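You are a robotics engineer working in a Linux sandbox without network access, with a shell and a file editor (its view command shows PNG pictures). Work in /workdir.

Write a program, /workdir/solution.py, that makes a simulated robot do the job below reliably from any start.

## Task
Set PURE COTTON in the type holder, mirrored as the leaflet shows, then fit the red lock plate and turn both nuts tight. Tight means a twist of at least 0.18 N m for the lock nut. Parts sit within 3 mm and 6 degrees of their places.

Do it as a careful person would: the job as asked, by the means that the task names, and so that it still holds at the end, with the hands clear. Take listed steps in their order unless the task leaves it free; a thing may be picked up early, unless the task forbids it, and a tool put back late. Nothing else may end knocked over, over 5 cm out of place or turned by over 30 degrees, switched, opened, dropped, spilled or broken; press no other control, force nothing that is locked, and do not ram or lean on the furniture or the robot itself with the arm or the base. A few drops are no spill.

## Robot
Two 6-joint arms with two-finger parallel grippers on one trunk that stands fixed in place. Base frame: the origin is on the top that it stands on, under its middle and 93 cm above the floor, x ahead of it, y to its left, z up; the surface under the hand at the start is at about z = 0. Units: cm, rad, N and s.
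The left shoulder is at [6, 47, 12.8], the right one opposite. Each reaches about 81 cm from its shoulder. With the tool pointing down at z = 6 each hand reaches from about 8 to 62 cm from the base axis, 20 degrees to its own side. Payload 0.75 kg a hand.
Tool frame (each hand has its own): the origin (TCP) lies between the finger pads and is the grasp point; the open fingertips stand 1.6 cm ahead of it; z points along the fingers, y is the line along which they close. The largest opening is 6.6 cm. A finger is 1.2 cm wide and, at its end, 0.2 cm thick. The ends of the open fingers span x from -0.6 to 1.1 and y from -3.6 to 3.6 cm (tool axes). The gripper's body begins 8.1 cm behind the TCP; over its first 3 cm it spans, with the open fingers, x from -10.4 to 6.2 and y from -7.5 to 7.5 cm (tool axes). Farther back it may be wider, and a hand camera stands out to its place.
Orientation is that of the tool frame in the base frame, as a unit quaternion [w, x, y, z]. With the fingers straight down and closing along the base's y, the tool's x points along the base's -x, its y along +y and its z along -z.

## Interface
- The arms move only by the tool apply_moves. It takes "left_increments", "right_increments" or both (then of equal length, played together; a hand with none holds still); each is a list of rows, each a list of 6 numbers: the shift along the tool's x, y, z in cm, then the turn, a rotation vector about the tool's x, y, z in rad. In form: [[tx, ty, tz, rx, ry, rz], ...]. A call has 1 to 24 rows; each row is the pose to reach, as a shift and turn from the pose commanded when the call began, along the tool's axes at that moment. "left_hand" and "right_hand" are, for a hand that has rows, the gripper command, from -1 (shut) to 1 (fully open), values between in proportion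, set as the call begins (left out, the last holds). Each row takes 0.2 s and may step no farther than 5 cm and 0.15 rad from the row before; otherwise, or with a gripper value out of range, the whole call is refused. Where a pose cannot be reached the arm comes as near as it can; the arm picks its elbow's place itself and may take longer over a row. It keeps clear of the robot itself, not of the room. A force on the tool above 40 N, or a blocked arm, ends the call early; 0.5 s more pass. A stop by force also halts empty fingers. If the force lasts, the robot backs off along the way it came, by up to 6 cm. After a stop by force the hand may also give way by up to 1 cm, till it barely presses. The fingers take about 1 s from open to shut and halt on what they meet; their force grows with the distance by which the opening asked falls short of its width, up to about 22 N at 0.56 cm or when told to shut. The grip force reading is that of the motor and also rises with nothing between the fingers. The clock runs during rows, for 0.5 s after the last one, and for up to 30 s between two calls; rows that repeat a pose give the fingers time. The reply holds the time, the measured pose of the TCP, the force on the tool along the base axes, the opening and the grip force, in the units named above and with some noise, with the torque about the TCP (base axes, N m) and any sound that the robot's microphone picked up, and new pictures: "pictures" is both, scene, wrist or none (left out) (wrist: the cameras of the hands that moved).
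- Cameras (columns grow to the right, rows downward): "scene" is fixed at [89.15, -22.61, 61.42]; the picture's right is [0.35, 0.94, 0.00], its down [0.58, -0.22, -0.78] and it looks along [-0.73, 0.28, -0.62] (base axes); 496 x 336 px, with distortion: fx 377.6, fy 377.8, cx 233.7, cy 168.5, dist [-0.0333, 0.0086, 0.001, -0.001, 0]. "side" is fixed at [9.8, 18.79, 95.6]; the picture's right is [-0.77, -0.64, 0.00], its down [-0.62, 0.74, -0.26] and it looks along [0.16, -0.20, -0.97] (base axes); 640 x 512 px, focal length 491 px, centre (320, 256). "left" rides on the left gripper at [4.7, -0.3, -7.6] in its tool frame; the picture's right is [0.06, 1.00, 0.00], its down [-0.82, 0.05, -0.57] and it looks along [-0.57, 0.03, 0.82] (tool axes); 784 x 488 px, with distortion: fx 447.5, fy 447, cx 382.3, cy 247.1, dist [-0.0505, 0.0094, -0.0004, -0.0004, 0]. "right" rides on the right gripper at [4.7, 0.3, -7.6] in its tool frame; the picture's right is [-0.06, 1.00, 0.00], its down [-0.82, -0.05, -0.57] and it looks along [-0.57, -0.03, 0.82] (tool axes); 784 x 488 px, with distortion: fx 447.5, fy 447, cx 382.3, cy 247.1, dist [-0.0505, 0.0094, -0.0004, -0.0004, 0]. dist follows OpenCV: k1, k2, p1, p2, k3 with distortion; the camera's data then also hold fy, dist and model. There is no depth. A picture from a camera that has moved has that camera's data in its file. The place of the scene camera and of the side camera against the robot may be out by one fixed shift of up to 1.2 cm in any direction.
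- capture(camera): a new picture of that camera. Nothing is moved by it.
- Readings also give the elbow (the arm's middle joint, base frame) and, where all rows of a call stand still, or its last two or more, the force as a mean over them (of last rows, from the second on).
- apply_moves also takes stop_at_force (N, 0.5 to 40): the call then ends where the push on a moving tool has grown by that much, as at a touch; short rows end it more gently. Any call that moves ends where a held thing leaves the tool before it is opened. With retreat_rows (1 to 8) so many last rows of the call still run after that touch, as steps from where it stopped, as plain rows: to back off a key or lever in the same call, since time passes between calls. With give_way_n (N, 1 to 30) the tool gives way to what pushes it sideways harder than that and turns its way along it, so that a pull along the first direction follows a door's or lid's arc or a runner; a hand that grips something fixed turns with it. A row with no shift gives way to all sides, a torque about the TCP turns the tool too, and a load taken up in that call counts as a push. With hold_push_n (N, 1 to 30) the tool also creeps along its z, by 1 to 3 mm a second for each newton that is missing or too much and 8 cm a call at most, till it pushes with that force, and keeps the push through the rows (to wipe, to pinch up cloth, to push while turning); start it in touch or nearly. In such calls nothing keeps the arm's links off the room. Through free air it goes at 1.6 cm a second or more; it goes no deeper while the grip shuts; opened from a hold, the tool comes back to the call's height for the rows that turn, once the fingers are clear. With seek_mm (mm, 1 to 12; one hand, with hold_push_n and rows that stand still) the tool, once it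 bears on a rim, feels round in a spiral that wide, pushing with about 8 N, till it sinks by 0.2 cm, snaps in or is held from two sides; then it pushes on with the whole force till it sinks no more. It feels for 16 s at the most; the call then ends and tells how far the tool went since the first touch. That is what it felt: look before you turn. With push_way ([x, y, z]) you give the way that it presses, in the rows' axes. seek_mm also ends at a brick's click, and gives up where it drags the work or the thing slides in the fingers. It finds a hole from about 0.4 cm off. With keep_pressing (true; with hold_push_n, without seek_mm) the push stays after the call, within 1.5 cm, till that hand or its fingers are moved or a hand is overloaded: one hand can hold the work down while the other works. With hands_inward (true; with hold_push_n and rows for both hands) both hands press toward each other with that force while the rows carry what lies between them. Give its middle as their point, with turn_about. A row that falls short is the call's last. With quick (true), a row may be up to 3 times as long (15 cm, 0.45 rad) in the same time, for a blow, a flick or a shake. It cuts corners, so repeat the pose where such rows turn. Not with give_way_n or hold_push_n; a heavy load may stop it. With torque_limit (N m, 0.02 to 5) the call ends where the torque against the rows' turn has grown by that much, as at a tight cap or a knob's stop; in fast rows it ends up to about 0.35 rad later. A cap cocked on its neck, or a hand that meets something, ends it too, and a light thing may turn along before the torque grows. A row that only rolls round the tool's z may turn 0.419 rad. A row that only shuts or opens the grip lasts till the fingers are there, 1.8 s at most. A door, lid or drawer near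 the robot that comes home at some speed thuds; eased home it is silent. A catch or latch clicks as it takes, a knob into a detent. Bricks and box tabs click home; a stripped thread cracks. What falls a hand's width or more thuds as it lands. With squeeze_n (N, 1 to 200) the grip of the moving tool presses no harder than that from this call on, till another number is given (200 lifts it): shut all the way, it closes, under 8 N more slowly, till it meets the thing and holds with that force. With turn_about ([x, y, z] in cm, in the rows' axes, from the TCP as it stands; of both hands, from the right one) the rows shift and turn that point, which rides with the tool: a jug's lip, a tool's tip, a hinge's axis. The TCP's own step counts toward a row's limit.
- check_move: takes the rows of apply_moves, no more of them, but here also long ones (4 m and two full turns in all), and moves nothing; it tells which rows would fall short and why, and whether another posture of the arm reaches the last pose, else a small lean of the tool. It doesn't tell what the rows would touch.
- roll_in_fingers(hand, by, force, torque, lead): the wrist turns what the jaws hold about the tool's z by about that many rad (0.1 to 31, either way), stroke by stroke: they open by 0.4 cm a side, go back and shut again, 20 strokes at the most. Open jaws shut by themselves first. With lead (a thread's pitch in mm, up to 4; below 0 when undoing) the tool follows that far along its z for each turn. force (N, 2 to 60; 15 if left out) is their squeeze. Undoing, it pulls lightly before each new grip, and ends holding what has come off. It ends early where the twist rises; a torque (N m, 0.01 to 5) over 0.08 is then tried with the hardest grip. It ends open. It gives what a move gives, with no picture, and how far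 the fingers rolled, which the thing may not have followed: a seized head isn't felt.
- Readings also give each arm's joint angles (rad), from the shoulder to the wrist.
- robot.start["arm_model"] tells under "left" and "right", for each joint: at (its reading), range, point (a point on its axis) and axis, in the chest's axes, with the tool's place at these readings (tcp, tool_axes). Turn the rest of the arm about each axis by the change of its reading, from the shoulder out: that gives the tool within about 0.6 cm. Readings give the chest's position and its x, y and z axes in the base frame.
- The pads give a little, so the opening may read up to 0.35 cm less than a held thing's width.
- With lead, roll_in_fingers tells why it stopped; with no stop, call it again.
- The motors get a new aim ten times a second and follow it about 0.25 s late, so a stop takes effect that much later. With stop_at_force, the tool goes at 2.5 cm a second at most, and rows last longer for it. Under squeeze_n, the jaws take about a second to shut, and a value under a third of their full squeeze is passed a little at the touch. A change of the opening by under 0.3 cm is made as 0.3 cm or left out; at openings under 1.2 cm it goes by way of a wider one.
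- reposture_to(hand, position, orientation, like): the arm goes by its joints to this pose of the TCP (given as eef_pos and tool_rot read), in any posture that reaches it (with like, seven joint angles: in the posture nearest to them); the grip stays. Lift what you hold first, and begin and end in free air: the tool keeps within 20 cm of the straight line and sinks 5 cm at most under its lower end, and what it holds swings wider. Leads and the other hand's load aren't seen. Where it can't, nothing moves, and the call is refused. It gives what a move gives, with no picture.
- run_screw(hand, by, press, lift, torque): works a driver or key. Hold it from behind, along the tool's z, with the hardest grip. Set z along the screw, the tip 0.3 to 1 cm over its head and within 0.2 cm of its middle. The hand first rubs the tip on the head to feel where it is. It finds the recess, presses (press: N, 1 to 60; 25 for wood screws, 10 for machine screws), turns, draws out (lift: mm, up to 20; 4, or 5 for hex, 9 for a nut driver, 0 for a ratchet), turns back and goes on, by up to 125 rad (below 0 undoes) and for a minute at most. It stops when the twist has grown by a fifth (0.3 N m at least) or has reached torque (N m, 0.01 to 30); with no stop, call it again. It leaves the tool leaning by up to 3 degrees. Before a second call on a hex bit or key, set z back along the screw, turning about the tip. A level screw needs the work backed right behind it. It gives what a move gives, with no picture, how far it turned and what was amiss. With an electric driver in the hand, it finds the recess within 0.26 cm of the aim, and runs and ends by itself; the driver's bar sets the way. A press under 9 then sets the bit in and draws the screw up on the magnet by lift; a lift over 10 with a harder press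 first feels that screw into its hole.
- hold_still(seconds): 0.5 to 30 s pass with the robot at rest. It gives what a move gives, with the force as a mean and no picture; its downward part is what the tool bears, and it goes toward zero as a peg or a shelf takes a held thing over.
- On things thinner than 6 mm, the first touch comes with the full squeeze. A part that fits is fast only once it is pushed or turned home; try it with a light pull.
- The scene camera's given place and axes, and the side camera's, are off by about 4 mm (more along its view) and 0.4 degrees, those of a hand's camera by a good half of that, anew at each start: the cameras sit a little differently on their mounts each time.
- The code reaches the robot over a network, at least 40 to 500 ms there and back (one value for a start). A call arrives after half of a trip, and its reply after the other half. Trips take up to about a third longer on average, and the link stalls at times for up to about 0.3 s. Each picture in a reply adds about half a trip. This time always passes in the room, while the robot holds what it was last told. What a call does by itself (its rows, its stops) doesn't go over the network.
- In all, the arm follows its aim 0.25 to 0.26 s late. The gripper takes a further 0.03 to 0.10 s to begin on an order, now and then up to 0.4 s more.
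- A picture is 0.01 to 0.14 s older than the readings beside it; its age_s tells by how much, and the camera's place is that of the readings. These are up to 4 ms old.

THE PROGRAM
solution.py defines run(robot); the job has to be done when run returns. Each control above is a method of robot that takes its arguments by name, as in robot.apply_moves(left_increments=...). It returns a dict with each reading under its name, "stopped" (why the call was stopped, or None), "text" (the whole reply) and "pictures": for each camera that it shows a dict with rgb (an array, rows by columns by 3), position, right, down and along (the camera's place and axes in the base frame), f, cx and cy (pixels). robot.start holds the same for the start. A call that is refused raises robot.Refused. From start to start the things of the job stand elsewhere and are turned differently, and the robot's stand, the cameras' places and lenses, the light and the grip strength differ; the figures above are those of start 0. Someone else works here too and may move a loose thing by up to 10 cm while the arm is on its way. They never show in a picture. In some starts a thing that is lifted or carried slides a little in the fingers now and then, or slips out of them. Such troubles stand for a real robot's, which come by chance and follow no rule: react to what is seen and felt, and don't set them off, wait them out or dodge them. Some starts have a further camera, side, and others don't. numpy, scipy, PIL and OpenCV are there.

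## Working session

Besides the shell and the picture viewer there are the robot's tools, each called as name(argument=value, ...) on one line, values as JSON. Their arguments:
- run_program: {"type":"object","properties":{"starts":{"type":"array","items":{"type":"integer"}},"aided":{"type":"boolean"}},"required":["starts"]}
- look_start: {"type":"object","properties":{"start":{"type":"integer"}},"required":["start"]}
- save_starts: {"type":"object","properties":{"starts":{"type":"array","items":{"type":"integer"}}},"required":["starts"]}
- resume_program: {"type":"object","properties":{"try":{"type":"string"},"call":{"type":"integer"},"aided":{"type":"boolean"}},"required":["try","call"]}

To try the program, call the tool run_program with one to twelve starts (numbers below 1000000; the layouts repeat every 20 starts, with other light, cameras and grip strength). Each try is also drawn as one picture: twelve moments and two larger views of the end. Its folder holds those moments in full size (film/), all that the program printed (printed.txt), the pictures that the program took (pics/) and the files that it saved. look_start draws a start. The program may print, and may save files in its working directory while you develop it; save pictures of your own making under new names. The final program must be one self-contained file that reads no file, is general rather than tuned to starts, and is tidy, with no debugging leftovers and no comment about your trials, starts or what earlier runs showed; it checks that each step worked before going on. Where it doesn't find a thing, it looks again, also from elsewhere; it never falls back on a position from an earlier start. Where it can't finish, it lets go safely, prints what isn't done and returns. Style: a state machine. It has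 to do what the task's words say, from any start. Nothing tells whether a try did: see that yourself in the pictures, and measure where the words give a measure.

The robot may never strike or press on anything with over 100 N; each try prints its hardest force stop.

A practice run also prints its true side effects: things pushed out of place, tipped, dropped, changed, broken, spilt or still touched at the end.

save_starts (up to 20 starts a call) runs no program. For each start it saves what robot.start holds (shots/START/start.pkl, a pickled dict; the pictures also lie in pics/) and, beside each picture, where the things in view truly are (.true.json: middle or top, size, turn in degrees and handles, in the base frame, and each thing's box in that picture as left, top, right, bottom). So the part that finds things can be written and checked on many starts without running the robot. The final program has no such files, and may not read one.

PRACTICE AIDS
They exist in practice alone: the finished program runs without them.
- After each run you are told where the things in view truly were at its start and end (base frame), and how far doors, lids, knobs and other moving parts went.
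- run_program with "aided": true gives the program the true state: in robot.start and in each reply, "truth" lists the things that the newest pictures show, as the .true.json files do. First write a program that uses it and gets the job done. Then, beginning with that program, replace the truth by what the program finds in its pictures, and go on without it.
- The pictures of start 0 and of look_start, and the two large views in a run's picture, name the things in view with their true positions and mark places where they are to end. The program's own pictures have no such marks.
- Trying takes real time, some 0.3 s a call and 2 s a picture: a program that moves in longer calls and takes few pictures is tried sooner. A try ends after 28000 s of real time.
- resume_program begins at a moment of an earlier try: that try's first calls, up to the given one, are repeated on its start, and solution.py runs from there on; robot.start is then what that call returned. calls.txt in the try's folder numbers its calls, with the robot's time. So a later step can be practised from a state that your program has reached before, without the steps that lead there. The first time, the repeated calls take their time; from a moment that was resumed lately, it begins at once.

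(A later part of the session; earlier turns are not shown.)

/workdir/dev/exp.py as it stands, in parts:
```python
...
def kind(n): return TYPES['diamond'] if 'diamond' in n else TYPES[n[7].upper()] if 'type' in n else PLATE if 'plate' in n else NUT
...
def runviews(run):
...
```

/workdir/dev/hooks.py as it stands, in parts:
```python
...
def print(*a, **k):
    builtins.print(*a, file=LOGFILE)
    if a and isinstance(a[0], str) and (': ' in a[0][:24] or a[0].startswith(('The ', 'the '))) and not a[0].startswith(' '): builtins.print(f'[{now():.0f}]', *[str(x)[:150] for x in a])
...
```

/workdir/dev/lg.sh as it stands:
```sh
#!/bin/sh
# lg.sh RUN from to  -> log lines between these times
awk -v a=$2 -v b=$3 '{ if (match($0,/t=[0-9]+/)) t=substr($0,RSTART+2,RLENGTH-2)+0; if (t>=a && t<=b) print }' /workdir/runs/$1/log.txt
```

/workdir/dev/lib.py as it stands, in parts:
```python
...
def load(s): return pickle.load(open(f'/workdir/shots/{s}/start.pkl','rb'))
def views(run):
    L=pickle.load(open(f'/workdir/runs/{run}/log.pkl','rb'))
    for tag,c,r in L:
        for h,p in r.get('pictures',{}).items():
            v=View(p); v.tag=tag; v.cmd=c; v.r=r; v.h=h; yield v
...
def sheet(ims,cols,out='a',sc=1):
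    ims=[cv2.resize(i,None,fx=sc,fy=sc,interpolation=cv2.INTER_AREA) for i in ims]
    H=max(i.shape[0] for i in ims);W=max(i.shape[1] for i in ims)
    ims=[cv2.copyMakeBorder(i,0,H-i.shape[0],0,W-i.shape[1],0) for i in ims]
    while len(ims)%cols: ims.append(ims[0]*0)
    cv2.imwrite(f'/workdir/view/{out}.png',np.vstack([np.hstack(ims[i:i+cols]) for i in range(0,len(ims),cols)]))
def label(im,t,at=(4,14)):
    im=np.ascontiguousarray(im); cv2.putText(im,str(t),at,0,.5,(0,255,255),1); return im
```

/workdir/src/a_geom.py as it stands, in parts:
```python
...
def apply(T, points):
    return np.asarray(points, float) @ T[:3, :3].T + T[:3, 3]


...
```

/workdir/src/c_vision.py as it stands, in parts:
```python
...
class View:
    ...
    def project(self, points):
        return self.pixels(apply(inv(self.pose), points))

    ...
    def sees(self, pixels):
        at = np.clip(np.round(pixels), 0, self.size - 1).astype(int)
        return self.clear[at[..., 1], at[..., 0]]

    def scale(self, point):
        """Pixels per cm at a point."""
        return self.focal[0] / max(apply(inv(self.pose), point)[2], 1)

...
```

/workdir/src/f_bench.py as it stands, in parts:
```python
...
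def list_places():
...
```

View /workdir/runs/023_start124/film.png

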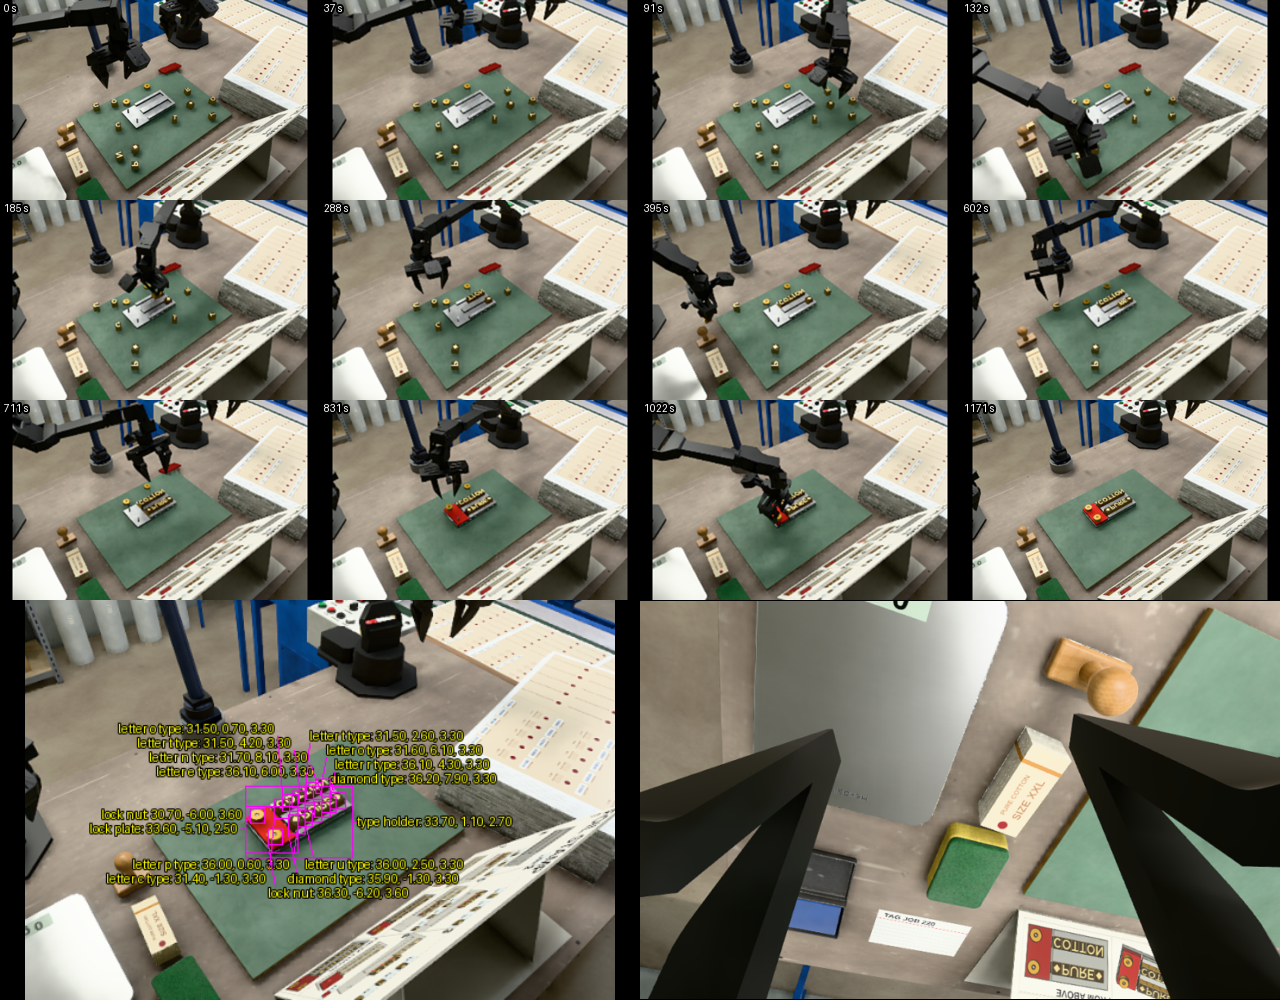

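```bash
cd /workdir; dev/lg.sh 023_start124 395 560
```

```text
         nudge miss [ 0.1  -0.19 -0.11]  F [ 1. -1. -4.] t=395
put_aside t=395 cpu=28 right
   look #63 right t=398
      load 0.93 n44 vs plan [-0.36 -0.01 -0.14  0.07 -3.01  0.13] gap 1.52
         nudge miss [-0.07  0.02  0.07]  F [-1.  1. -2.] t=400
        steer [-0.07  0.02  0.07]
         nudge miss [-0.26  0.04  0.18]  F [-11.   4.   0.] t=402
         nudge miss [ 0.09 -0.19 -0.19]  F [-7.  3. -2.] t=403
         nudge miss [ 0.   -0.01 -0.02]  F [ 8. -3. -4.] t=404
        steer [ 0.   -0.01 -0.02]
         nudge miss [0.08 0.08 0.08]  F [-7.  3.  1.] t=408
   look #64 right t=408
inspect t=408 cpu=28 right
   ?type@[24.29  0.22  2.2 ]y0t0
   look #65 right t=411
   look #66 right t=416
      identify 0.68 type@[24.31  0.22  2.32]y58t1
      read_block type@[24.31  0.22  2.32]y58t90 [1.65 2.16 2.16] [-0.85  0.53  0.  ] False
   look #67 right t=423
      identify 0.76 type@[24.32  0.25  2.29]y58t1
      read_block type@[24.32  0.25  2.29]y58t90 [1.65 2.16 2.16] [ 0.84 -0.54 -0.  ] True
approach t=423 cpu=35 right
   right type@[24.32  0.25  2.29]y58t90 -> aside [25.44  0.4   1.49] tilt 20 tooltilt 30 open 3.6 cost 6.8
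   look #68 right t=430
      searched 0.79 n48 moved [-0.03 -0.16 -0.18  0.21  1.76  0.  ]
      confirm type@[24.17  0.35  2.13]y59t90
pick t=430 cpu=35 right
         nudge miss [ 0.06 -0.07 -0.37]  F [ 4. -2. -1.] t=433
         nudge miss [-0.01  0.06  0.03] trim F [ 2. -2.  0.] t=434
        steer [0.04 0.13 0.41]
         nudge miss [-0.07  0.11 -0.24]  F [-1.  1. -1.] t=436
        steer [-0.07  0.11 -0.24]
         shut gap 1.52 gf 24.8
         nudge miss [ 0.1  -0.09 -0.04]  F [ 1. -1. -2.] t=440
put_aside t=440 cpu=35 right
   look #69 right t=444
      load 0.83 n22 vs plan [-0.01  0.33  0.   -0.26  0.02  0.05] gap 1.52
         nudge miss [ 0.05  0.12 -0.29]  F [10. -1. -3.] t=446
        steer [ 0.05  0.12 -0.29]
         nudge miss [0.07 0.05 0.1 ]  F [13. -2. -1.] t=448
        steer [0.07 0.05 0.1 ]
         nudge miss [-0.1  -0.11 -0.04]  F [13. -1. -2.] t=451
   look #70 right t=451
approach t=451 cpu=36 right
   right E@[25.07  0.53  2.31]y59t0 -> place tooltilt 10 open 4.2 cost 5.3
   look #71 right t=456
      searched 0.95 n95 moved [-0.01 -0.    0.07 -0.01 -0.01 -0.01]
      confirm E@[24.91  0.7   2.4 ]y60t0
pick t=456 cpu=36 right
         nudge miss [-0.01  0.02  0.23]  F [-2.  1. -1.] t=458
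         nudge miss [-0.02 -0.    0.19]  F [10. -3. -3.] t=459
        steer [-0.02 -0.    0.19]
         nudge miss [-0.06 -0.05  0.14]  F [-12.   6.   2.] t=461
        steer [-0.06 -0.05  0.14]
         shut gap 2.11 gf 24.9
         nudge miss [ 0.09 -0.1  -0.27]  F [10. -5. -5.] t=465
set_part t=465 cpu=36 right
      reply: ['stopped in row 4 (right hand): the held thing left the tool; the commanded pose is now the measured one']
set_part: the E slipped out of the right hand
recover t=466 cpu=36 right
begin_survey t=469 cpu=36 right
check_holder t=469 cpu=37 right
   look #72 right t=474
      holder 0.83 off [-0.08  0.    0.08 -0.05  0.71  0.05] at [33.68  0.66] -90.9 true [33.9, 1.3] -90.0
      place diamond 0.83 n83 off [ 0.02  0.02 -0.   -0.03  0.01 -0.13]
      place N 0.84 n103 off [ 0.03  0.04 -0.   -0.01  0.01 -0.07]
      place O 0.77 n100 off [ 0.04  0.01 -0.    0.01  0.01 -0.03]
      place T 0.71 n87 off [ 0.02  0.01 -0.    0.01  0.01  0.1 ]
      place T 0.79 n76 off [ 0.01  0.02 -0.   -0.01  0.01  0.11]
   look #73 right t=477
      holder 0.81 off [ 0.06  0.03  0.02  0.01  0.73 -0.2 ] at [33.71  0.6 ] -91.1 true [33.9, 1.3] -90.0
      place O 0.74 n104 off [ 0.04  0.01 -0.   -0.    0.02 -0.15]
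      place C 0.88 n104 off [ 0.19 -0.   -0.08 -0.14 -0.63 -0.62]
survey t=477 cpu=38 right
   look #74 right t=479
   look #75 right t=482
   look #76 right t=484
   look #77 right t=488
   look #78 right t=492
   look #79 right t=495
   look #80 right t=499
survey t=504 cpu=39 left
   look #81 left t=510
   look #82 left t=514
   look #83 left t=516
   look #84 left t=519
   look #85 left t=522
   mat [37.25  0.  ] 0.0 parts 13
      P@[ 49.43 -17.32   2.27]y-38t0
      ?type@[ 52.52 -28.71   1.07]y0t0
      ?type@[ 50.12 -28.68   1.07]y0t0
      ?type@[ 47.61 -28.7    1.07]y0t0
      ?lock plate@[20.22 22.03  0.45]y0t0
      ?type@[ 27.54 -28.56   1.07]y0t0
      ?type@[ 45.78 -29.11   1.07]y0t0
      R@[36.37 16.77  2.28]y-103t0
      diamond@[ 44.83 -14.18   2.24]y-140t0
      lock nut@[24.11  6.44  1.75]y-0t0
      U@[ 21.57 -14.97   2.24]y-20t0
      E@[25.13  0.95  2.26]y41t0
      lock nut@[26.03 -4.76  1.75]y-0t0
approach t=522 cpu=41 left
   left E@[25.13  0.95  2.26]y41t0 -> place tooltilt 0 open 4.2 cost 3.2
   look #86 left t=528
      searched 0.91 n119 moved [ 0.02 -0.    0.06 -0.06 -0.02  0.23]
      confirm E@[25.03  0.84  2.39]y41t0
pick t=528 cpu=41 left
         nudge miss [-0.03  0.15  0.14]  F [-4. -3. -2.] t=530
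         nudge miss [-0.11  0.05 -0.13]  F [4. 2. 0.] t=531
        steer [-0.11  0.05 -0.13]
         nudge miss [ 0.02 -0.   -0.06]  F [-5. -2. -2.] t=533
        steer [ 0.02 -0.   -0.06]
         shut gap 2.11 gf 25.2
         nudge miss [ 0.05  0.02 -0.34]  F [11.  5.  0.] t=537
set_part t=537 cpu=41 left
   look #87 left t=544
      load 0.94 n85 vs plan [ 0.03  0.01 -0.07  0.11 -0.36 -0.02] gap 2.11
      holder 0.81 off [ 0.09 -0.05  0.04  0.77  0.03 -0.12] at [33.66  0.51] -91.2 true [33.9, 1.3] -90.0
         nudge miss [-0.08  0.01 -0.03]  F [-9. -6. -3.] t=547
        steer [-0.08  0.01 -0.03]
   look #88 left t=547
      load 0.93 n85 vs plan [ 0.01  0.01 -0.09  0.26 -0.28 -0.1 ] gap 2.11
      holder 0.80 off [ 0.03 -0.    0.05  0.56  0.11 -0.13] at [33.65  0.48] -91.3 true [33.9, 1.3] -90.0
         nudge miss [0.13 0.06 0.17]  F [-9. -6. -4.] t=549
         nudge miss [0.01 0.07 0.06] trim F [-6. -3. -2.] t=550
         nudge miss [-0.06 -0.03 -0.  ] trim F [-6. -4. -2.] t=552
        steer [ 0.08 -0.03  0.23]
         nudge miss [-0.04 -0.02 -0.27]  F [-3. -1. -4.] t=554
         nudge miss [-0.04 -0.04 -0.35]  F [ 6.  6. -1.] t=555
         nudge miss [-0.06 -0.06 -0.08]  F [ 4.  3. -3.] t=556
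        steer [-0.06 -0.06 -0.08]
        steer [-0.06 -0.06  0.17]
   look #89 left t=556
      load 0.88 n85 vs plan [ 0.04  0.03 -0.04  0.48 -0.44  0.05] gap 2.11
      holder 0.77 off [-0.04 -0.03  0.07  0.59 -0.1   0.07] at [33.63  0.53] -91.3 true [33.9, 1.3] -90.0
release t=556 cpu=42 left
         nudge miss [0.11 0.03 0.08]  F [10.  8.  1.] t=560
```

```bash
cd /workdir && ls runs/023_start124 runs/023_start124/film | head -50; ls runs/023_start124/pics | wc -l; du -sh runs; df -h . | tail -1; tail -3 runs/023_start124/calls.txt | cut -c1-300; grep -E "roll|reach_nut|tighten" runs/023_start124/log.txt | grep -v "roll -" | cut -c1-120
```

```text
runs/023_start124:
calls.txt
film
film.png
log.txt
moves.pkl
pics
printed.txt
solution.py
views.pkl

runs/023_start124/film:
00_0s.png
01_37s.png
02_91s.png
03_132s.png
04_185s.png
05_288s.png
06_395s.png
07_602s.png
08_711s.png
09_831s.png
10_1022s.png
11_1171s.png
322
2.2G	runs
/dev/vda        252G  3.7G   78G   5% /
644 1164.5 s apply_moves
645 1164.6 s capture
646 1171.1 s apply_moves
reach_nut t=832 cpu=65 left
         roll 5.20 -> None q5 2.60 twist 0.04 gap 2.35 z 5.17 t=863
         roll 5.20 -> None q5 2.60 twist 0.02 gap 2.35 z 5.17 t=876
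         roll 5.20 -> None q5 2.60 twist 0.10 gap 2.33 z 5.17 t=892
         roll 5.20 -> None q5 2.60 twist -0.02 gap 2.38 z 5.21 t=908
         roll 5.20 -> None q5 2.60 twist 0.11 gap 2.38 z 5.32 t=921
         roll 5.20 -> None q5 2.60 twist -0.00 gap 2.4 z 5.26 t=936
         roll 5.20 -> None q5 2.60 twist 0.04 gap 2.4 z 5.32 t=949
         roll 5.20 -> stopped in row 12 q5 0.02 twist -0.17 gap 2.33 z 5.35 t=959
tighten_nut t=960 cpu=70 right
         roll 0.41 -> None q5 0.03 twist 0.17 gap 2.33 z 5.35 t=966
         roll 0.41 -> None q5 0.18 twist 0.32 gap 2.33 z 5.32 t=972
reach_nut t=1012 cpu=74 right
         roll 0.00 -> None q5 -2.60 twist 0.01 gap 4.8 z 6.40 t=1022
         roll 5.20 -> None q5 2.60 twist 0.02 gap 2.35 z 5.16 t=1036
         roll 5.20 -> None q5 2.60 twist 0.05 gap 2.33 z 5.16 t=1050
         roll 5.20 -> None q5 2.60 twist 0.02 gap 2.33 z 5.06 t=1066
         roll 5.20 -> None q5 2.60 twist 0.01 gap 2.38 z 5.16 t=1081
         roll 5.20 -> None q5 2.60 twist 0.03 gap 2.38 z 5.21 t=1097
         roll 5.20 -> None q5 2.60 twist 0.03 gap 2.4 z 5.21 t=1113
         roll 5.20 -> None q5 2.60 twist 0.01 gap 2.4 z 5.30 t=1129
         roll 5.20 -> stopped in row 8  q5 -1.06 twist -0.21 gap 2.33 z 5.27 t=1139
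tighten_nut t=1140 cpu=80 right
         roll 0.41 -> None q5 -1.05 twist 0.17 gap 2.33 z 5.16 t=1146
         roll 0.41 -> None q5 -0.89 twist 0.32 gap 2.35 z 5.20 t=1154
```

```bash
cd /workdir && grep -E "^(approach|inspect|recover|begin|check|find)|->|twist 0.[2-9]" runs/023_start120/log.txt | grep -v "^approach" | grep -v "roll -" | cut -c1-150; tail -32 runs/023_start120/log.txt
```

```text
find_holder t=3 cpu=1 right
begin_survey t=30 cpu=3 right
   left diamond@[35.14  2.7   2.25]y118t0 -> place tooltilt 20 open 4.2 cost 4.2
   left N@[34.67  8.03  2.26]y23t0 -> place tooltilt 30 open 4.2 cost 3.9
   left O@[21.34 13.8   2.29]y174t0 -> place tooltilt 20 open 4.2 cost 3.9
   left T@[27.59 14.86  2.22]y131t0 -> place tooltilt 20 open 4.2 cost 4.5
   right T@[ 47.59 -23.29   2.25]y113t0 -> place tooltilt 0 open 4.2 cost 5.9
   right O@[ 39.59 -25.11   2.29]y-151t0 -> place tooltilt 0 open 4.2 cost 0.7
   right C@[17.51 -0.77  2.22]y150t0 -> place tooltilt 0 open 4.2 cost 0.7
   right E@[ 37.1  -11.68   2.26]y-55t0 -> place tooltilt 0 open 4.2 cost 1.8
inspect t=415 cpu=23 right
   left diamond@[20.35 21.17  1.29]y-13t90 -> aside [25.51  5.89  1.5 ] tilt 20 tooltilt 30 open 4.1 cost 8.1
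inspect t=471 cpu=31 left
   left type@[51.93  9.72  1.2 ]y140t90 -> aside [34.   -2.24  2.2 ] tilt 90 tooltilt 10 open 3.9 cost 23.5
inspect t=537 cpu=48 left
   left type@[30.17  6.19  2.33]y112t90 -> aside [29.99  6.37  1.49] tilt 20 tooltilt 30 open 3.6 cost 8.1
   left R@[30.71  6.3   2.34]y124t0 -> place tooltilt 10 open 4.2 cost 3.1
   left U@[35.66 -7.82  2.26]y149t0 -> place tooltilt 20 open 4.2 cost 2.6
   left P@[43.56 15.18  2.28]y-12t0 -> aside [31.84  4.73  1.12] tilt 0 tooltilt 10 open 3.7 cost 3.1
   left P@[31.95  4.6   2.32]y-13t0 -> place tooltilt 0 open 4.2 cost 1.3
   left diamond@[25.71  6.22  2.34]y107t0 -> place tooltilt 0 open 4.2 cost 1.0
check_holder t=786 cpu=70 left
   left lock plate@[46.37  1.74  1.67]y17t1 -> place tooltilt 10 open 6.6 cost 3.9
   right lock nut@[ 32.93 -23.01   1.79]y0t0 -> place tooltilt 0 open 4.5 cost 5.7
         roll 5.20 -> None q5 2.60 twist 0.01 gap 2.33 z 4.99 t=907
         roll 5.20 -> None q5 2.60 twist 0.09 gap 2.35 z 5.19 t=930
         roll 5.20 -> None q5 2.60 twist 0.04 gap 2.38 z 5.34 t=949
         roll 5.20 -> None q5 2.60 twist 0.09 gap 2.38 z 5.39 t=965
         roll 5.20 -> None q5 2.60 twist 0.05 gap 2.38 z 5.31 t=984
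         roll 5.20 -> None q5 2.60 twist 0.07 gap 2.38 z 5.45 t=1002
         roll 5.20 -> None q5 2.60 twist 0.07 gap 2.33 z 5.54 t=1021
         roll 5.20 -> stopped in row 7  q5 -1.13 twist -0.33 gap 2.31 z 5.59 t=1033
         roll 0.41 -> None q5 -1.11 twist 0.26 gap 2.31 z 5.35 t=1048
         roll 0.41 -> None q5 -0.97 twist 0.33 gap 2.29 z 5.41 t=1057
   right lock nut@[45.63 -8.76  1.75]y-0t0 -> place tooltilt 0 open 4.5 cost 0.6
         roll 0.01 -> None q5 -2.60 twist 0.05 gap 4.75 z 6.83 t=1112
         roll 5.20 -> None q5 2.60 twist 0.05 gap 2.38 z 5.51 t=1125
         roll 5.20 -> None q5 2.60 twist 0.07 gap 2.31 z 5.45 t=1143
         roll 5.20 -> None q5 2.60 twist 0.06 gap 2.31 z 5.42 t=1160
         roll 5.20 -> None q5 2.60 twist 0.07 gap 2.33 z 5.42 t=1177
         roll 5.20 -> None q5 2.60 twist 0.04 gap 2.33 z 5.42 t=1191
         roll 5.20 -> None q5 2.60 twist 0.06 gap 2.33 z 5.45 t=1206
         roll 5.20 -> None q5 2.60 twist 0.02 gap 2.33 z 5.45 t=1221
         roll 5.20 -> None q5 2.60 twist 0.04 gap 2.35 z 5.42 t=1238
         roll 5.20 -> stopped in row 8  q5 -1.13 twist -0.06 gap 2.33 z 5.45 t=1249
         roll 0.41 -> None q5 -1.12 twist 0.36 gap 2.35 z 5.45 t=1257
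check_holder t=1261 cpu=94 right
         shut gap 2.38 gf 33.5
         roll 5.20 -> stopped in row 8  q5 -1.13 twist -0.06 gap 2.33 z 5.45 t=1249
tighten_nut t=1252 cpu=93 right
         roll -0.40 -> None q5 -1.53 twist -0.02 gap 4.84 z 5.45 t=1253
   look #145 right t=1253
      holder 0.82 off [0.   0.01 0.07 0.17 0.35 0.06] at [26.22 -6.7 ] 84.0 true [25.9, -7.0] 83.0
        steer [0.07 0.07 0.2 ]
         shut gap 2.33 gf 33.0
         roll 0.41 -> None q5 -1.12 twist 0.36 gap 2.35 z 5.45 t=1257
         nudge miss [-0.2  -0.12 -0.1 ]  F [11. -5.  2.] t=1261
check_holder t=1261 cpu=94 right
   look #146 right t=1264
      holder 0.83 off [ 0.01 -0.18  0.01 -0.3   0.1   0.05] at [26.4 -6.7] 84.1 true [25.9, -7.0] 83.0
      place diamond 0.84 n95 off [ 0.    0.02  0.   -0.01  0.   -0.17]
      place E 0.78 n115 off [-0.    0.02  0.   -0.02 -0.   -0.03]
      place R 0.75 n110 off [-0.01 -0.02 -0.    0.01  0.   -0.38]
      place U 0.79 n109 off [-0.01  0.03  0.   -0.01 -0.    0.27]
      place N 0.82 n100 off [ 0.   -0.02  0.    0.01 -0.    0.21]
      place O 0.83 n95 off [ 0.02 -0.01 -0.    0.01  0.   -0.11]
      place T 0.86 n71 off [ 0.02  0.   -0.    0.    0.01 -0.21]
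      place T 0.90 n68 off [ 0.01  0.01  0.   -0.01  0.01 -0.26]
   look #147 right t=1267
      holder 0.82 off [ 0.01  0.03  0.07  0.28  0.1  -0.07] at [26.37 -6.69] 84.0 true [25.9, -7.0] 83.0
      place P 0.83 n110 off [-0.04  0.    0.   -0.02 -0.01 -0.38]
      place diamond 0.91 n105 off [ 0.02 -0.02 -0.    0.    0.    0.17]
      place O 0.79 n124 off [ 0.04 -0.03 -0.    0.02  0.01  0.01]
      place C 0.71 n120 off [ 0.1   0.02 -0.    0.01  0.02 -0.37]
      place lock plate 0.90 n130 off [-0.07 -0.04  0.   -0.   -0.02  0.01]
      place lock nut 0.76 n79 off [ 0.01  0.    0.03  0.02 -0.01 -0.  ]
      place lock nut 0.80 n83 off [-0.01  0.03  0.47 -0.14 -0.06  0.  ]
finish t=1267 cpu=96 right
The type is set, the plate is fitted and both nuts are tight.
```

```bash
cd /workdir/dev && cat > nutlog.py <<'E'
import pickle,sys,glob,numpy as np
for run in sys.argv[1:]:
    V=pickle.load(open(glob.glob(f'/workdir/runs/{run}')[0]+'/views.pkl','rb'))
    for i,d in enumerate(V):
        if d['state'] in('reach_nut','run_nut_down','tighten_nut') or i>len(V)-4:
            T=d['truth'] or []; h=next((t for t in T if 'holder' in t['name']),None)
            print(run,i,d['state'],round(d['time']),h and h['yaw'],[(t['centre'],t['yaw']) for t in T if 'nut' in t['name']])
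E
python3 nutlog.py 023_start120 023_start124
```

```text
023_start120 119 reach_nut 889 83.0 [([45.2, -8.9, 1.8], -105.0), ([24.3, 0.8, 4.2], 121.0)]
023_start120 120 run_nut_down 894 83.0 [([45.2, -8.9, 1.8], -105.0), ([24.3, 0.8, 4.2], 121.0)]
023_start120 121 run_nut_down 914 83.0 [([45.2, -8.9, 1.8], -105.0), ([24.2, 0.7, 4.2], -179.0)]
023_start120 122 run_nut_down 936 84.0 [([45.2, -8.9, 1.8], -105.0), ([24.0, 0.6, 4.1], -117.0)]
023_start120 123 run_nut_down 955 84.0 [([45.2, -8.9, 1.8], -105.0), ([24.0, 0.6, 4.0], -55.0)]
023_start120 124 run_nut_down 972 84.0 [([45.2, -8.9, 1.8], -105.0), ([24.0, 0.6, 3.9], 9.0)]
023_start120 125 run_nut_down 990 84.0 [([45.2, -8.9, 1.8], -105.0), ([24.0, 0.6, 3.8], 71.0)]
023_start120 126 run_nut_down 1008 84.0 [([45.2, -8.9, 1.8], -105.0), ([23.9, 0.5, 3.8], 136.0)]
023_start120 127 run_nut_down 1028 84.0 [([45.2, -8.9, 1.8], -105.0), ([23.9, 0.5, 3.7], -158.0)]
023_start120 128 tighten_nut 1037 84.0 [([45.2, -8.9, 1.8], -105.0), ([23.9, 0.5, 3.6], 118.0)]
023_start120 129 tighten_nut 1052 84.0 [([45.2, -8.9, 1.8], -105.0), ([23.9, 0.5, 3.6], 112.0)]
023_start120 135 reach_nut 1106 84.0 [([29.5, 0.0, 4.2], -110.0), ([23.9, 0.6, 3.6], 112.0)]
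023_start120 136 run_nut_down 1112 84.0 [([29.5, 0.0, 4.2], -110.0), ([23.9, 0.6, 3.6], 112.0)]
023_start120 137 run_nut_down 1132 84.0 [([29.5, 0.0, 4.2], -46.0), ([24.0, 0.6, 3.6], 112.0)]
023_start120 138 run_nut_down 1149 84.0 [([29.5, 0.0, 4.2], 20.0), ([24.0, 0.6, 3.6], 112.0)]
023_start120 139 run_nut_down 1166 84.0 [([29.5, -0.1, 4.1], 83.0), ([23.9, 0.6, 3.6], 112.0)]
023_start120 140 run_nut_down 1182 84.0 [([29.5, -0.1, 4.0], 144.0), ([23.9, 0.6, 3.6], 112.0)]
023_start120 141 run_nut_down 1197 83.0 [([29.5, -0.1, 3.9], -155.0), ([23.9, 0.5, 3.6], 112.0)]
023_start120 142 run_nut_down 1213 83.0 [([29.5, -0.1, 3.8], -94.0), ([23.9, 0.5, 3.6], 112.0)]
023_start120 143 run_nut_down 1227 83.0 [([29.5, -0.1, 3.8], -33.0), ([23.9, 0.5, 3.6], 111.0)]
023_start120 144 run_nut_down 1244 83.0 [([29.5, -0.1, 3.7], 29.0), ([23.9, 0.5, 3.6], 111.0)]
023_start120 145 tighten_nut 1253 83.0 [([29.5, -0.1, 3.6], -39.0), ([23.9, 0.5, 3.6], 111.0)]
023_start120 146 check_holder 1264 83.0 [([29.5, -0.1, 3.6], -57.0), ([23.9, 0.5, 3.6], 111.0)]
023_start120 147 check_holder 1267 83.0 [([29.5, -0.1, 3.6], -57.0), ([23.9, 0.5, 3.6], 111.0)]
023_start124 128 reach_nut 846 -90.0 [([31.1, -5.9, 4.2], -127.0), ([24.2, 7.0, 1.8], -100.0)]
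023_start124 129 run_nut_down 850 -90.0 [([31.1, -5.9, 4.2], -127.0), ([24.2, 7.0, 1.8], -100.0)]
023_start124 130 run_nut_down 869 -90.0 [([31.1, -6.0, 4.2], -67.0), ([24.2, 7.0, 1.8], -100.0)]
023_start124 131 run_nut_down 881 -90.0 [([31.1, -6.0, 4.1], -6.0), ([24.2, 7.0, 1.8], -100.0)]
023_start124 132 run_nut_down 897 -90.0 [([31.1, -6.0, 4.0], 54.0), ([24.2, 7.0, 1.8], -100.0)]
023_start124 133 run_nut_down 913 -90.0 [([31.0, -6.0, 3.9], 116.0), ([24.2, 7.0, 1.8], -100.0)]
023_start124 134 run_nut_down 926 -90.0 [([31.0, -6.0, 3.8], 178.0), ([24.2, 7.0, 1.8], -100.0)]
023_start124 135 run_nut_down 941 -90.0 [([31.0, -6.0, 3.8], -119.0), ([24.2, 7.0, 1.8], -100.0)]
023_start124 136 run_nut_down 954 -90.0 [([31.0, -6.0, 3.7], -57.0), ([24.2, 7.0, 1.8], -100.0)]
023_start124 137 tighten_nut 962 -90.0 [([31.0, -6.0, 3.6], 167.0), ([24.2, 7.0, 1.8], -100.0)]
023_start124 138 tighten_nut 968 -90.0 [([31.0, -6.0, 3.6], 167.0), ([24.2, 7.0, 1.8], -100.0)]
023_start124 144 reach_nut 1018 -90.0 [([31.0, -6.0, 3.6], 167.0), ([36.6, -6.1, 4.2], -160.0)]
023_start124 145 run_nut_down 1022 -90.0 [([31.0, -6.0, 3.6], 167.0), ([36.6, -6.1, 4.2], -160.0)]
023_start124 146 run_nut_down 1041 -91.0 [([31.0, -6.0, 3.6], 167.0), ([36.6, -6.1, 4.2], -100.0)]
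023_start124 147 run_nut_down 1056 -91.0 [([30.9, -6.0, 3.6], 167.0), ([36.5, -6.1, 4.1], -40.0)]
023_start124 148 run_nut_down 1072 -91.0 [([30.9, -6.0, 3.6], 167.0), ([36.5, -6.1, 4.0], 20.0)]
023_start124 149 run_nut_down 1086 -91.0 [([30.8, -6.0, 3.6], 167.0), ([36.4, -6.1, 3.9], 82.0)]
023_start124 150 run_nut_down 1102 -91.0 [([30.8, -6.0, 3.6], 166.0), ([36.4, -6.2, 3.8], 143.0)]
023_start124 151 run_nut_down 1118 -91.0 [([30.8, -6.0, 3.6], 166.0), ([36.4, -6.2, 3.7], -155.0)]
023_start124 152 run_nut_down 1134 -91.0 [([30.8, -6.0, 3.6], 166.0), ([36.4, -6.2, 3.7], -92.0)]
023_start124 153 tighten_nut 1141 -91.0 [([30.8, -6.0, 3.6], 166.0), ([36.4, -6.2, 3.6], -166.0)]
023_start124 154 tighten_nut 1149 -91.0 [([30.8, -6.0, 3.6], 166.0), ([36.3, -6.2, 3.6], -167.0)]
023_start124 155 check_holder 1162 -91.0 [([30.7, -6.0, 3.6], 166.0), ([36.3, -6.2, 3.6], -168.0)]
023_start124 156 check_holder 1164 -91.0 [([30.7, -6.0, 3.6], 166.0), ([36.3, -6.2, 3.6], -168.0)]
```

```bash
cd /workdir && ls start0 start0/pics; python3 -c "
import json
d=json.load(open('shots/0/pics/000_scene.true.json')); print(d.keys()); print({k:v for k,v in d.items() if k!='things'}); print(d['things'][1]); print(d['things'][13])
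print(json.load(open('start0/pics/000_scene.json')))"
```

```text
start0:
pics

start0/pics:
000_left.json
000_left.png
000_right.json
000_right.png
000_scene.json
000_scene.png
000_side.json
000_side.png
dict_keys(['time_s', 'things'])
{'time_s': 0.0}
{'name': 'diamond type', 'centre': [20.3, 20.9, 1.1], 'size': [2.1, 2.2, 2.3], 'yaw': 166.0, 'tilt': 90, 'foot_top_z': [0.0, 2.2], 'box': [289, 147, 300, 159]}
{'name': 'lock plate', 'centre': [46.0, 1.1, 1.6], 'size': [5.2, 9.0, 0.9], 'yaw': 17.0, 'tilt': 0, 'foot_top_z': [1.1, 2.0], 'box': [243, 225, 293, 264]}
{'position': [89.15, -22.61, 61.42], 'right': [0.3535, 0.9354, 0.0], 'down': [0.5837, -0.2206, -0.7814], 'along': [-0.731, 0.2762, -0.624], 'f': 377.6, 'cx': 233.7, 'cy': 168.5, 'fy': 377.8, 'dist': [-0.0333, 0.0086, 0.001, -0.001, 0], 'model': 'radial', 'age_s': 0.04}
```

View /workdir/start0/pics/000_side.png

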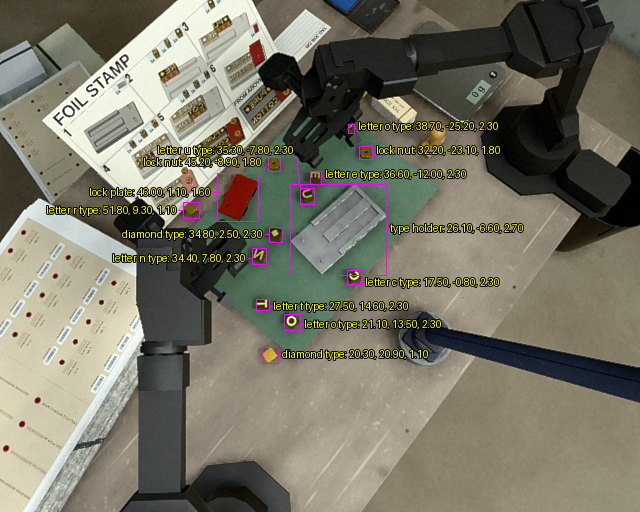

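```bash
cd /workdir/dev && python3 - <<'E'
from exp import *
best=[]
for run in ('023_start124','023_start120'):
    V=runviews(run)
    for i,v in enumerate(V):
        P=apply(v.d['mat'],[(21,-17,3),(21,-8,3),(23,-12,8)])
        px=v.project(P)
        if v.sees(px).all(): best.append((v.scale(P[0]),run,i,v))
best.sort(key=lambda b:-b[0])
print([(round(b[0]),b[1],b[2]) for b in best[:8]])
sheet([label(b[3].rgb[:,:,::-1],b[2]) for b in best[:4]],2)
E
```

```text
[(17, '023_start124', 77), (15, '023_start120', 20), (15, '023_start120', 19), (14, '023_start120', 89), (12, '023_start120', 23), (9, '023_start120', 80), (9, '023_start124', 70), (9, '023_start120', 38)]
```

View /workdir/view/a.png

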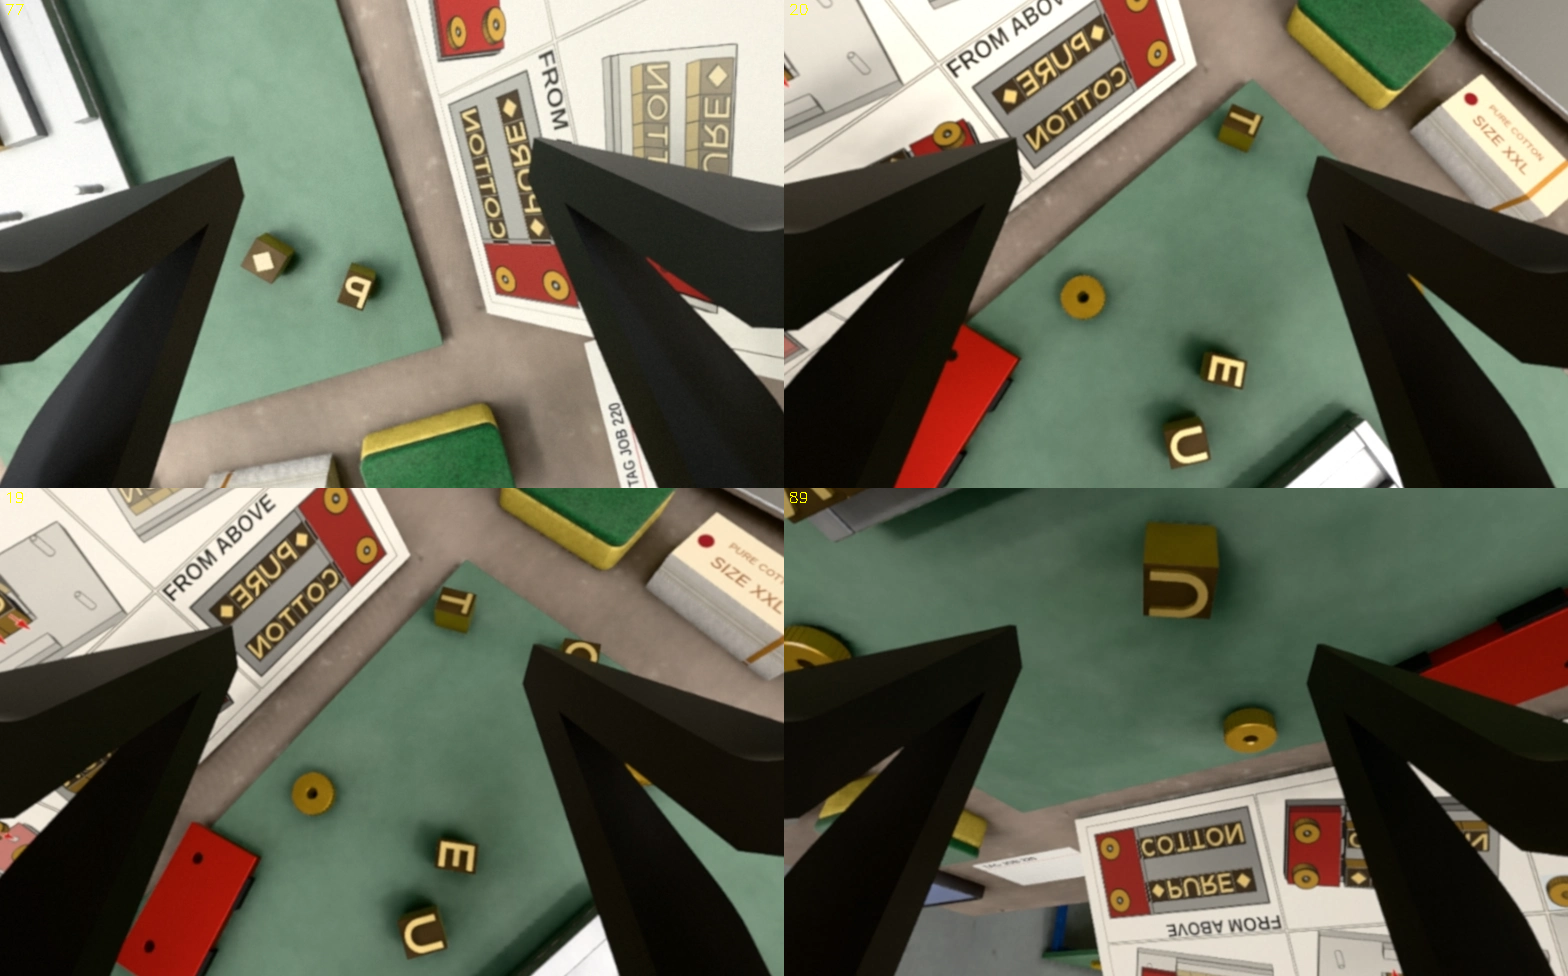

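```bash
cd /workdir/dev && python3 - <<'E'
from exp import *
V=runviews('023_start120'); v=V[89]
im=v.rgb[:,:,::-1]
cv2.imwrite('/workdir/view/a.png',cv2.resize(im[300:450,290:500],None,fx=7,fy=7,interpolation=cv2.INTER_CUBIC))
E
```

```text
(no output)
```

View /workdir/view/a.png

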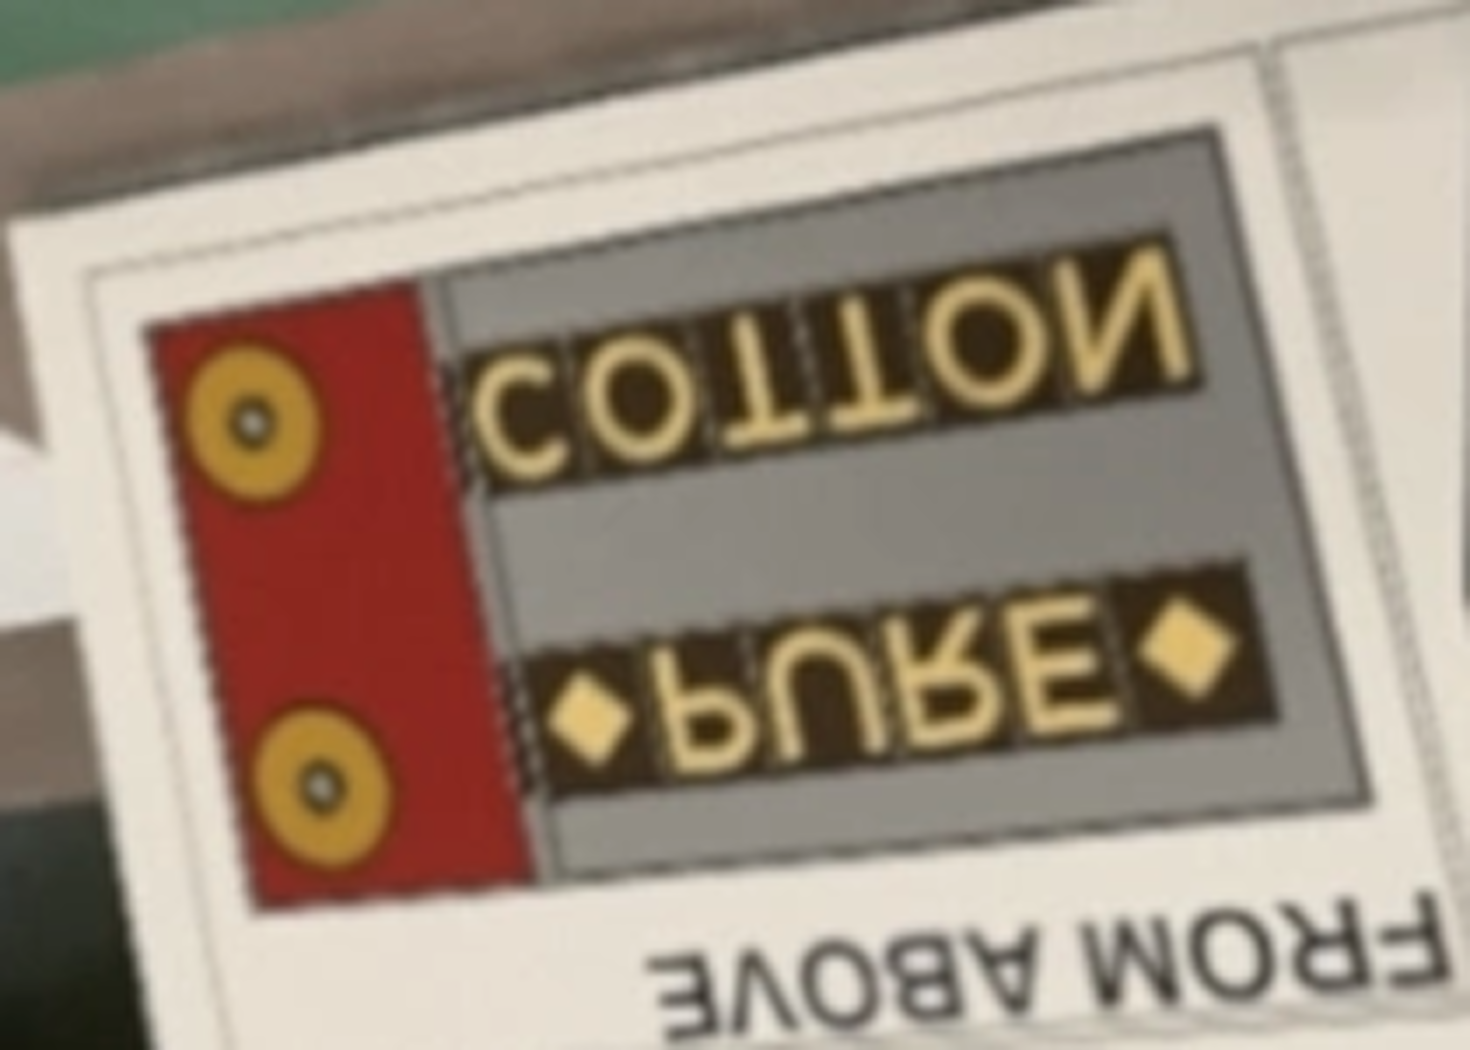

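```bash
cd /workdir/dev && python3 - <<'E'
from exp import *
V=runviews('023_start120'); v=V[89]
big=cv2.resize(v.rgb[:,:,::-1][300:450,290:500],None,fx=7,fy=7,interpolation=cv2.INTER_CUBIC)
# holder frame: +x toward studs, PURE row at +y
src=np.float32([(1217,128),(1370,803),(255,912),(145,328),(252,422),(320,787)])
dst=np.float32([(-8.8,-4.5),(-8.8,4.5),(8.75,4.5),(8.75,-4.5),(7.2,-2.8),(7.2,2.8)])
S=80; toimg=lambda p:np.float32(np.c_[(np.array(p)[:,0]+9.5)*S,(5-np.array(p)[:,1])*S])
H,_=cv2.findHomography(src,toimg(dst))
print(cv2.perspectiveTransform(src[None],H)[0]-toimg(dst))
im=cv2.warpPerspective(big,H,(19*S,10*S))
for p in list_places()[:12]:
    x,y=p.spot[:2,3]; w=p.kind.size[0]/2
    a,b=toimg([(x-w,y+np.sign(y)*1.1),(x-w,y+np.sign(y)*1.7)]).astype(int); cv2.line(im,tuple(a),tuple(b),(255,0,255),1)
    a,b=toimg([(x+w,y+np.sign(y)*1.1),(x+w,y+np.sign(y)*1.7)]).astype(int); cv2.line(im,tuple(a),tuple(b),(255,0,255),1)
cv2.imwrite('/workdir/view/a.png',im)
E
```

```text
[[ 0.09  0.63]
 [ 0.26 -0.78]
 [ 1.05 -1.1 ]
 [ 2.39 -0.47]
 [-2.84 -0.8 ]
 [-0.96  2.52]]
```

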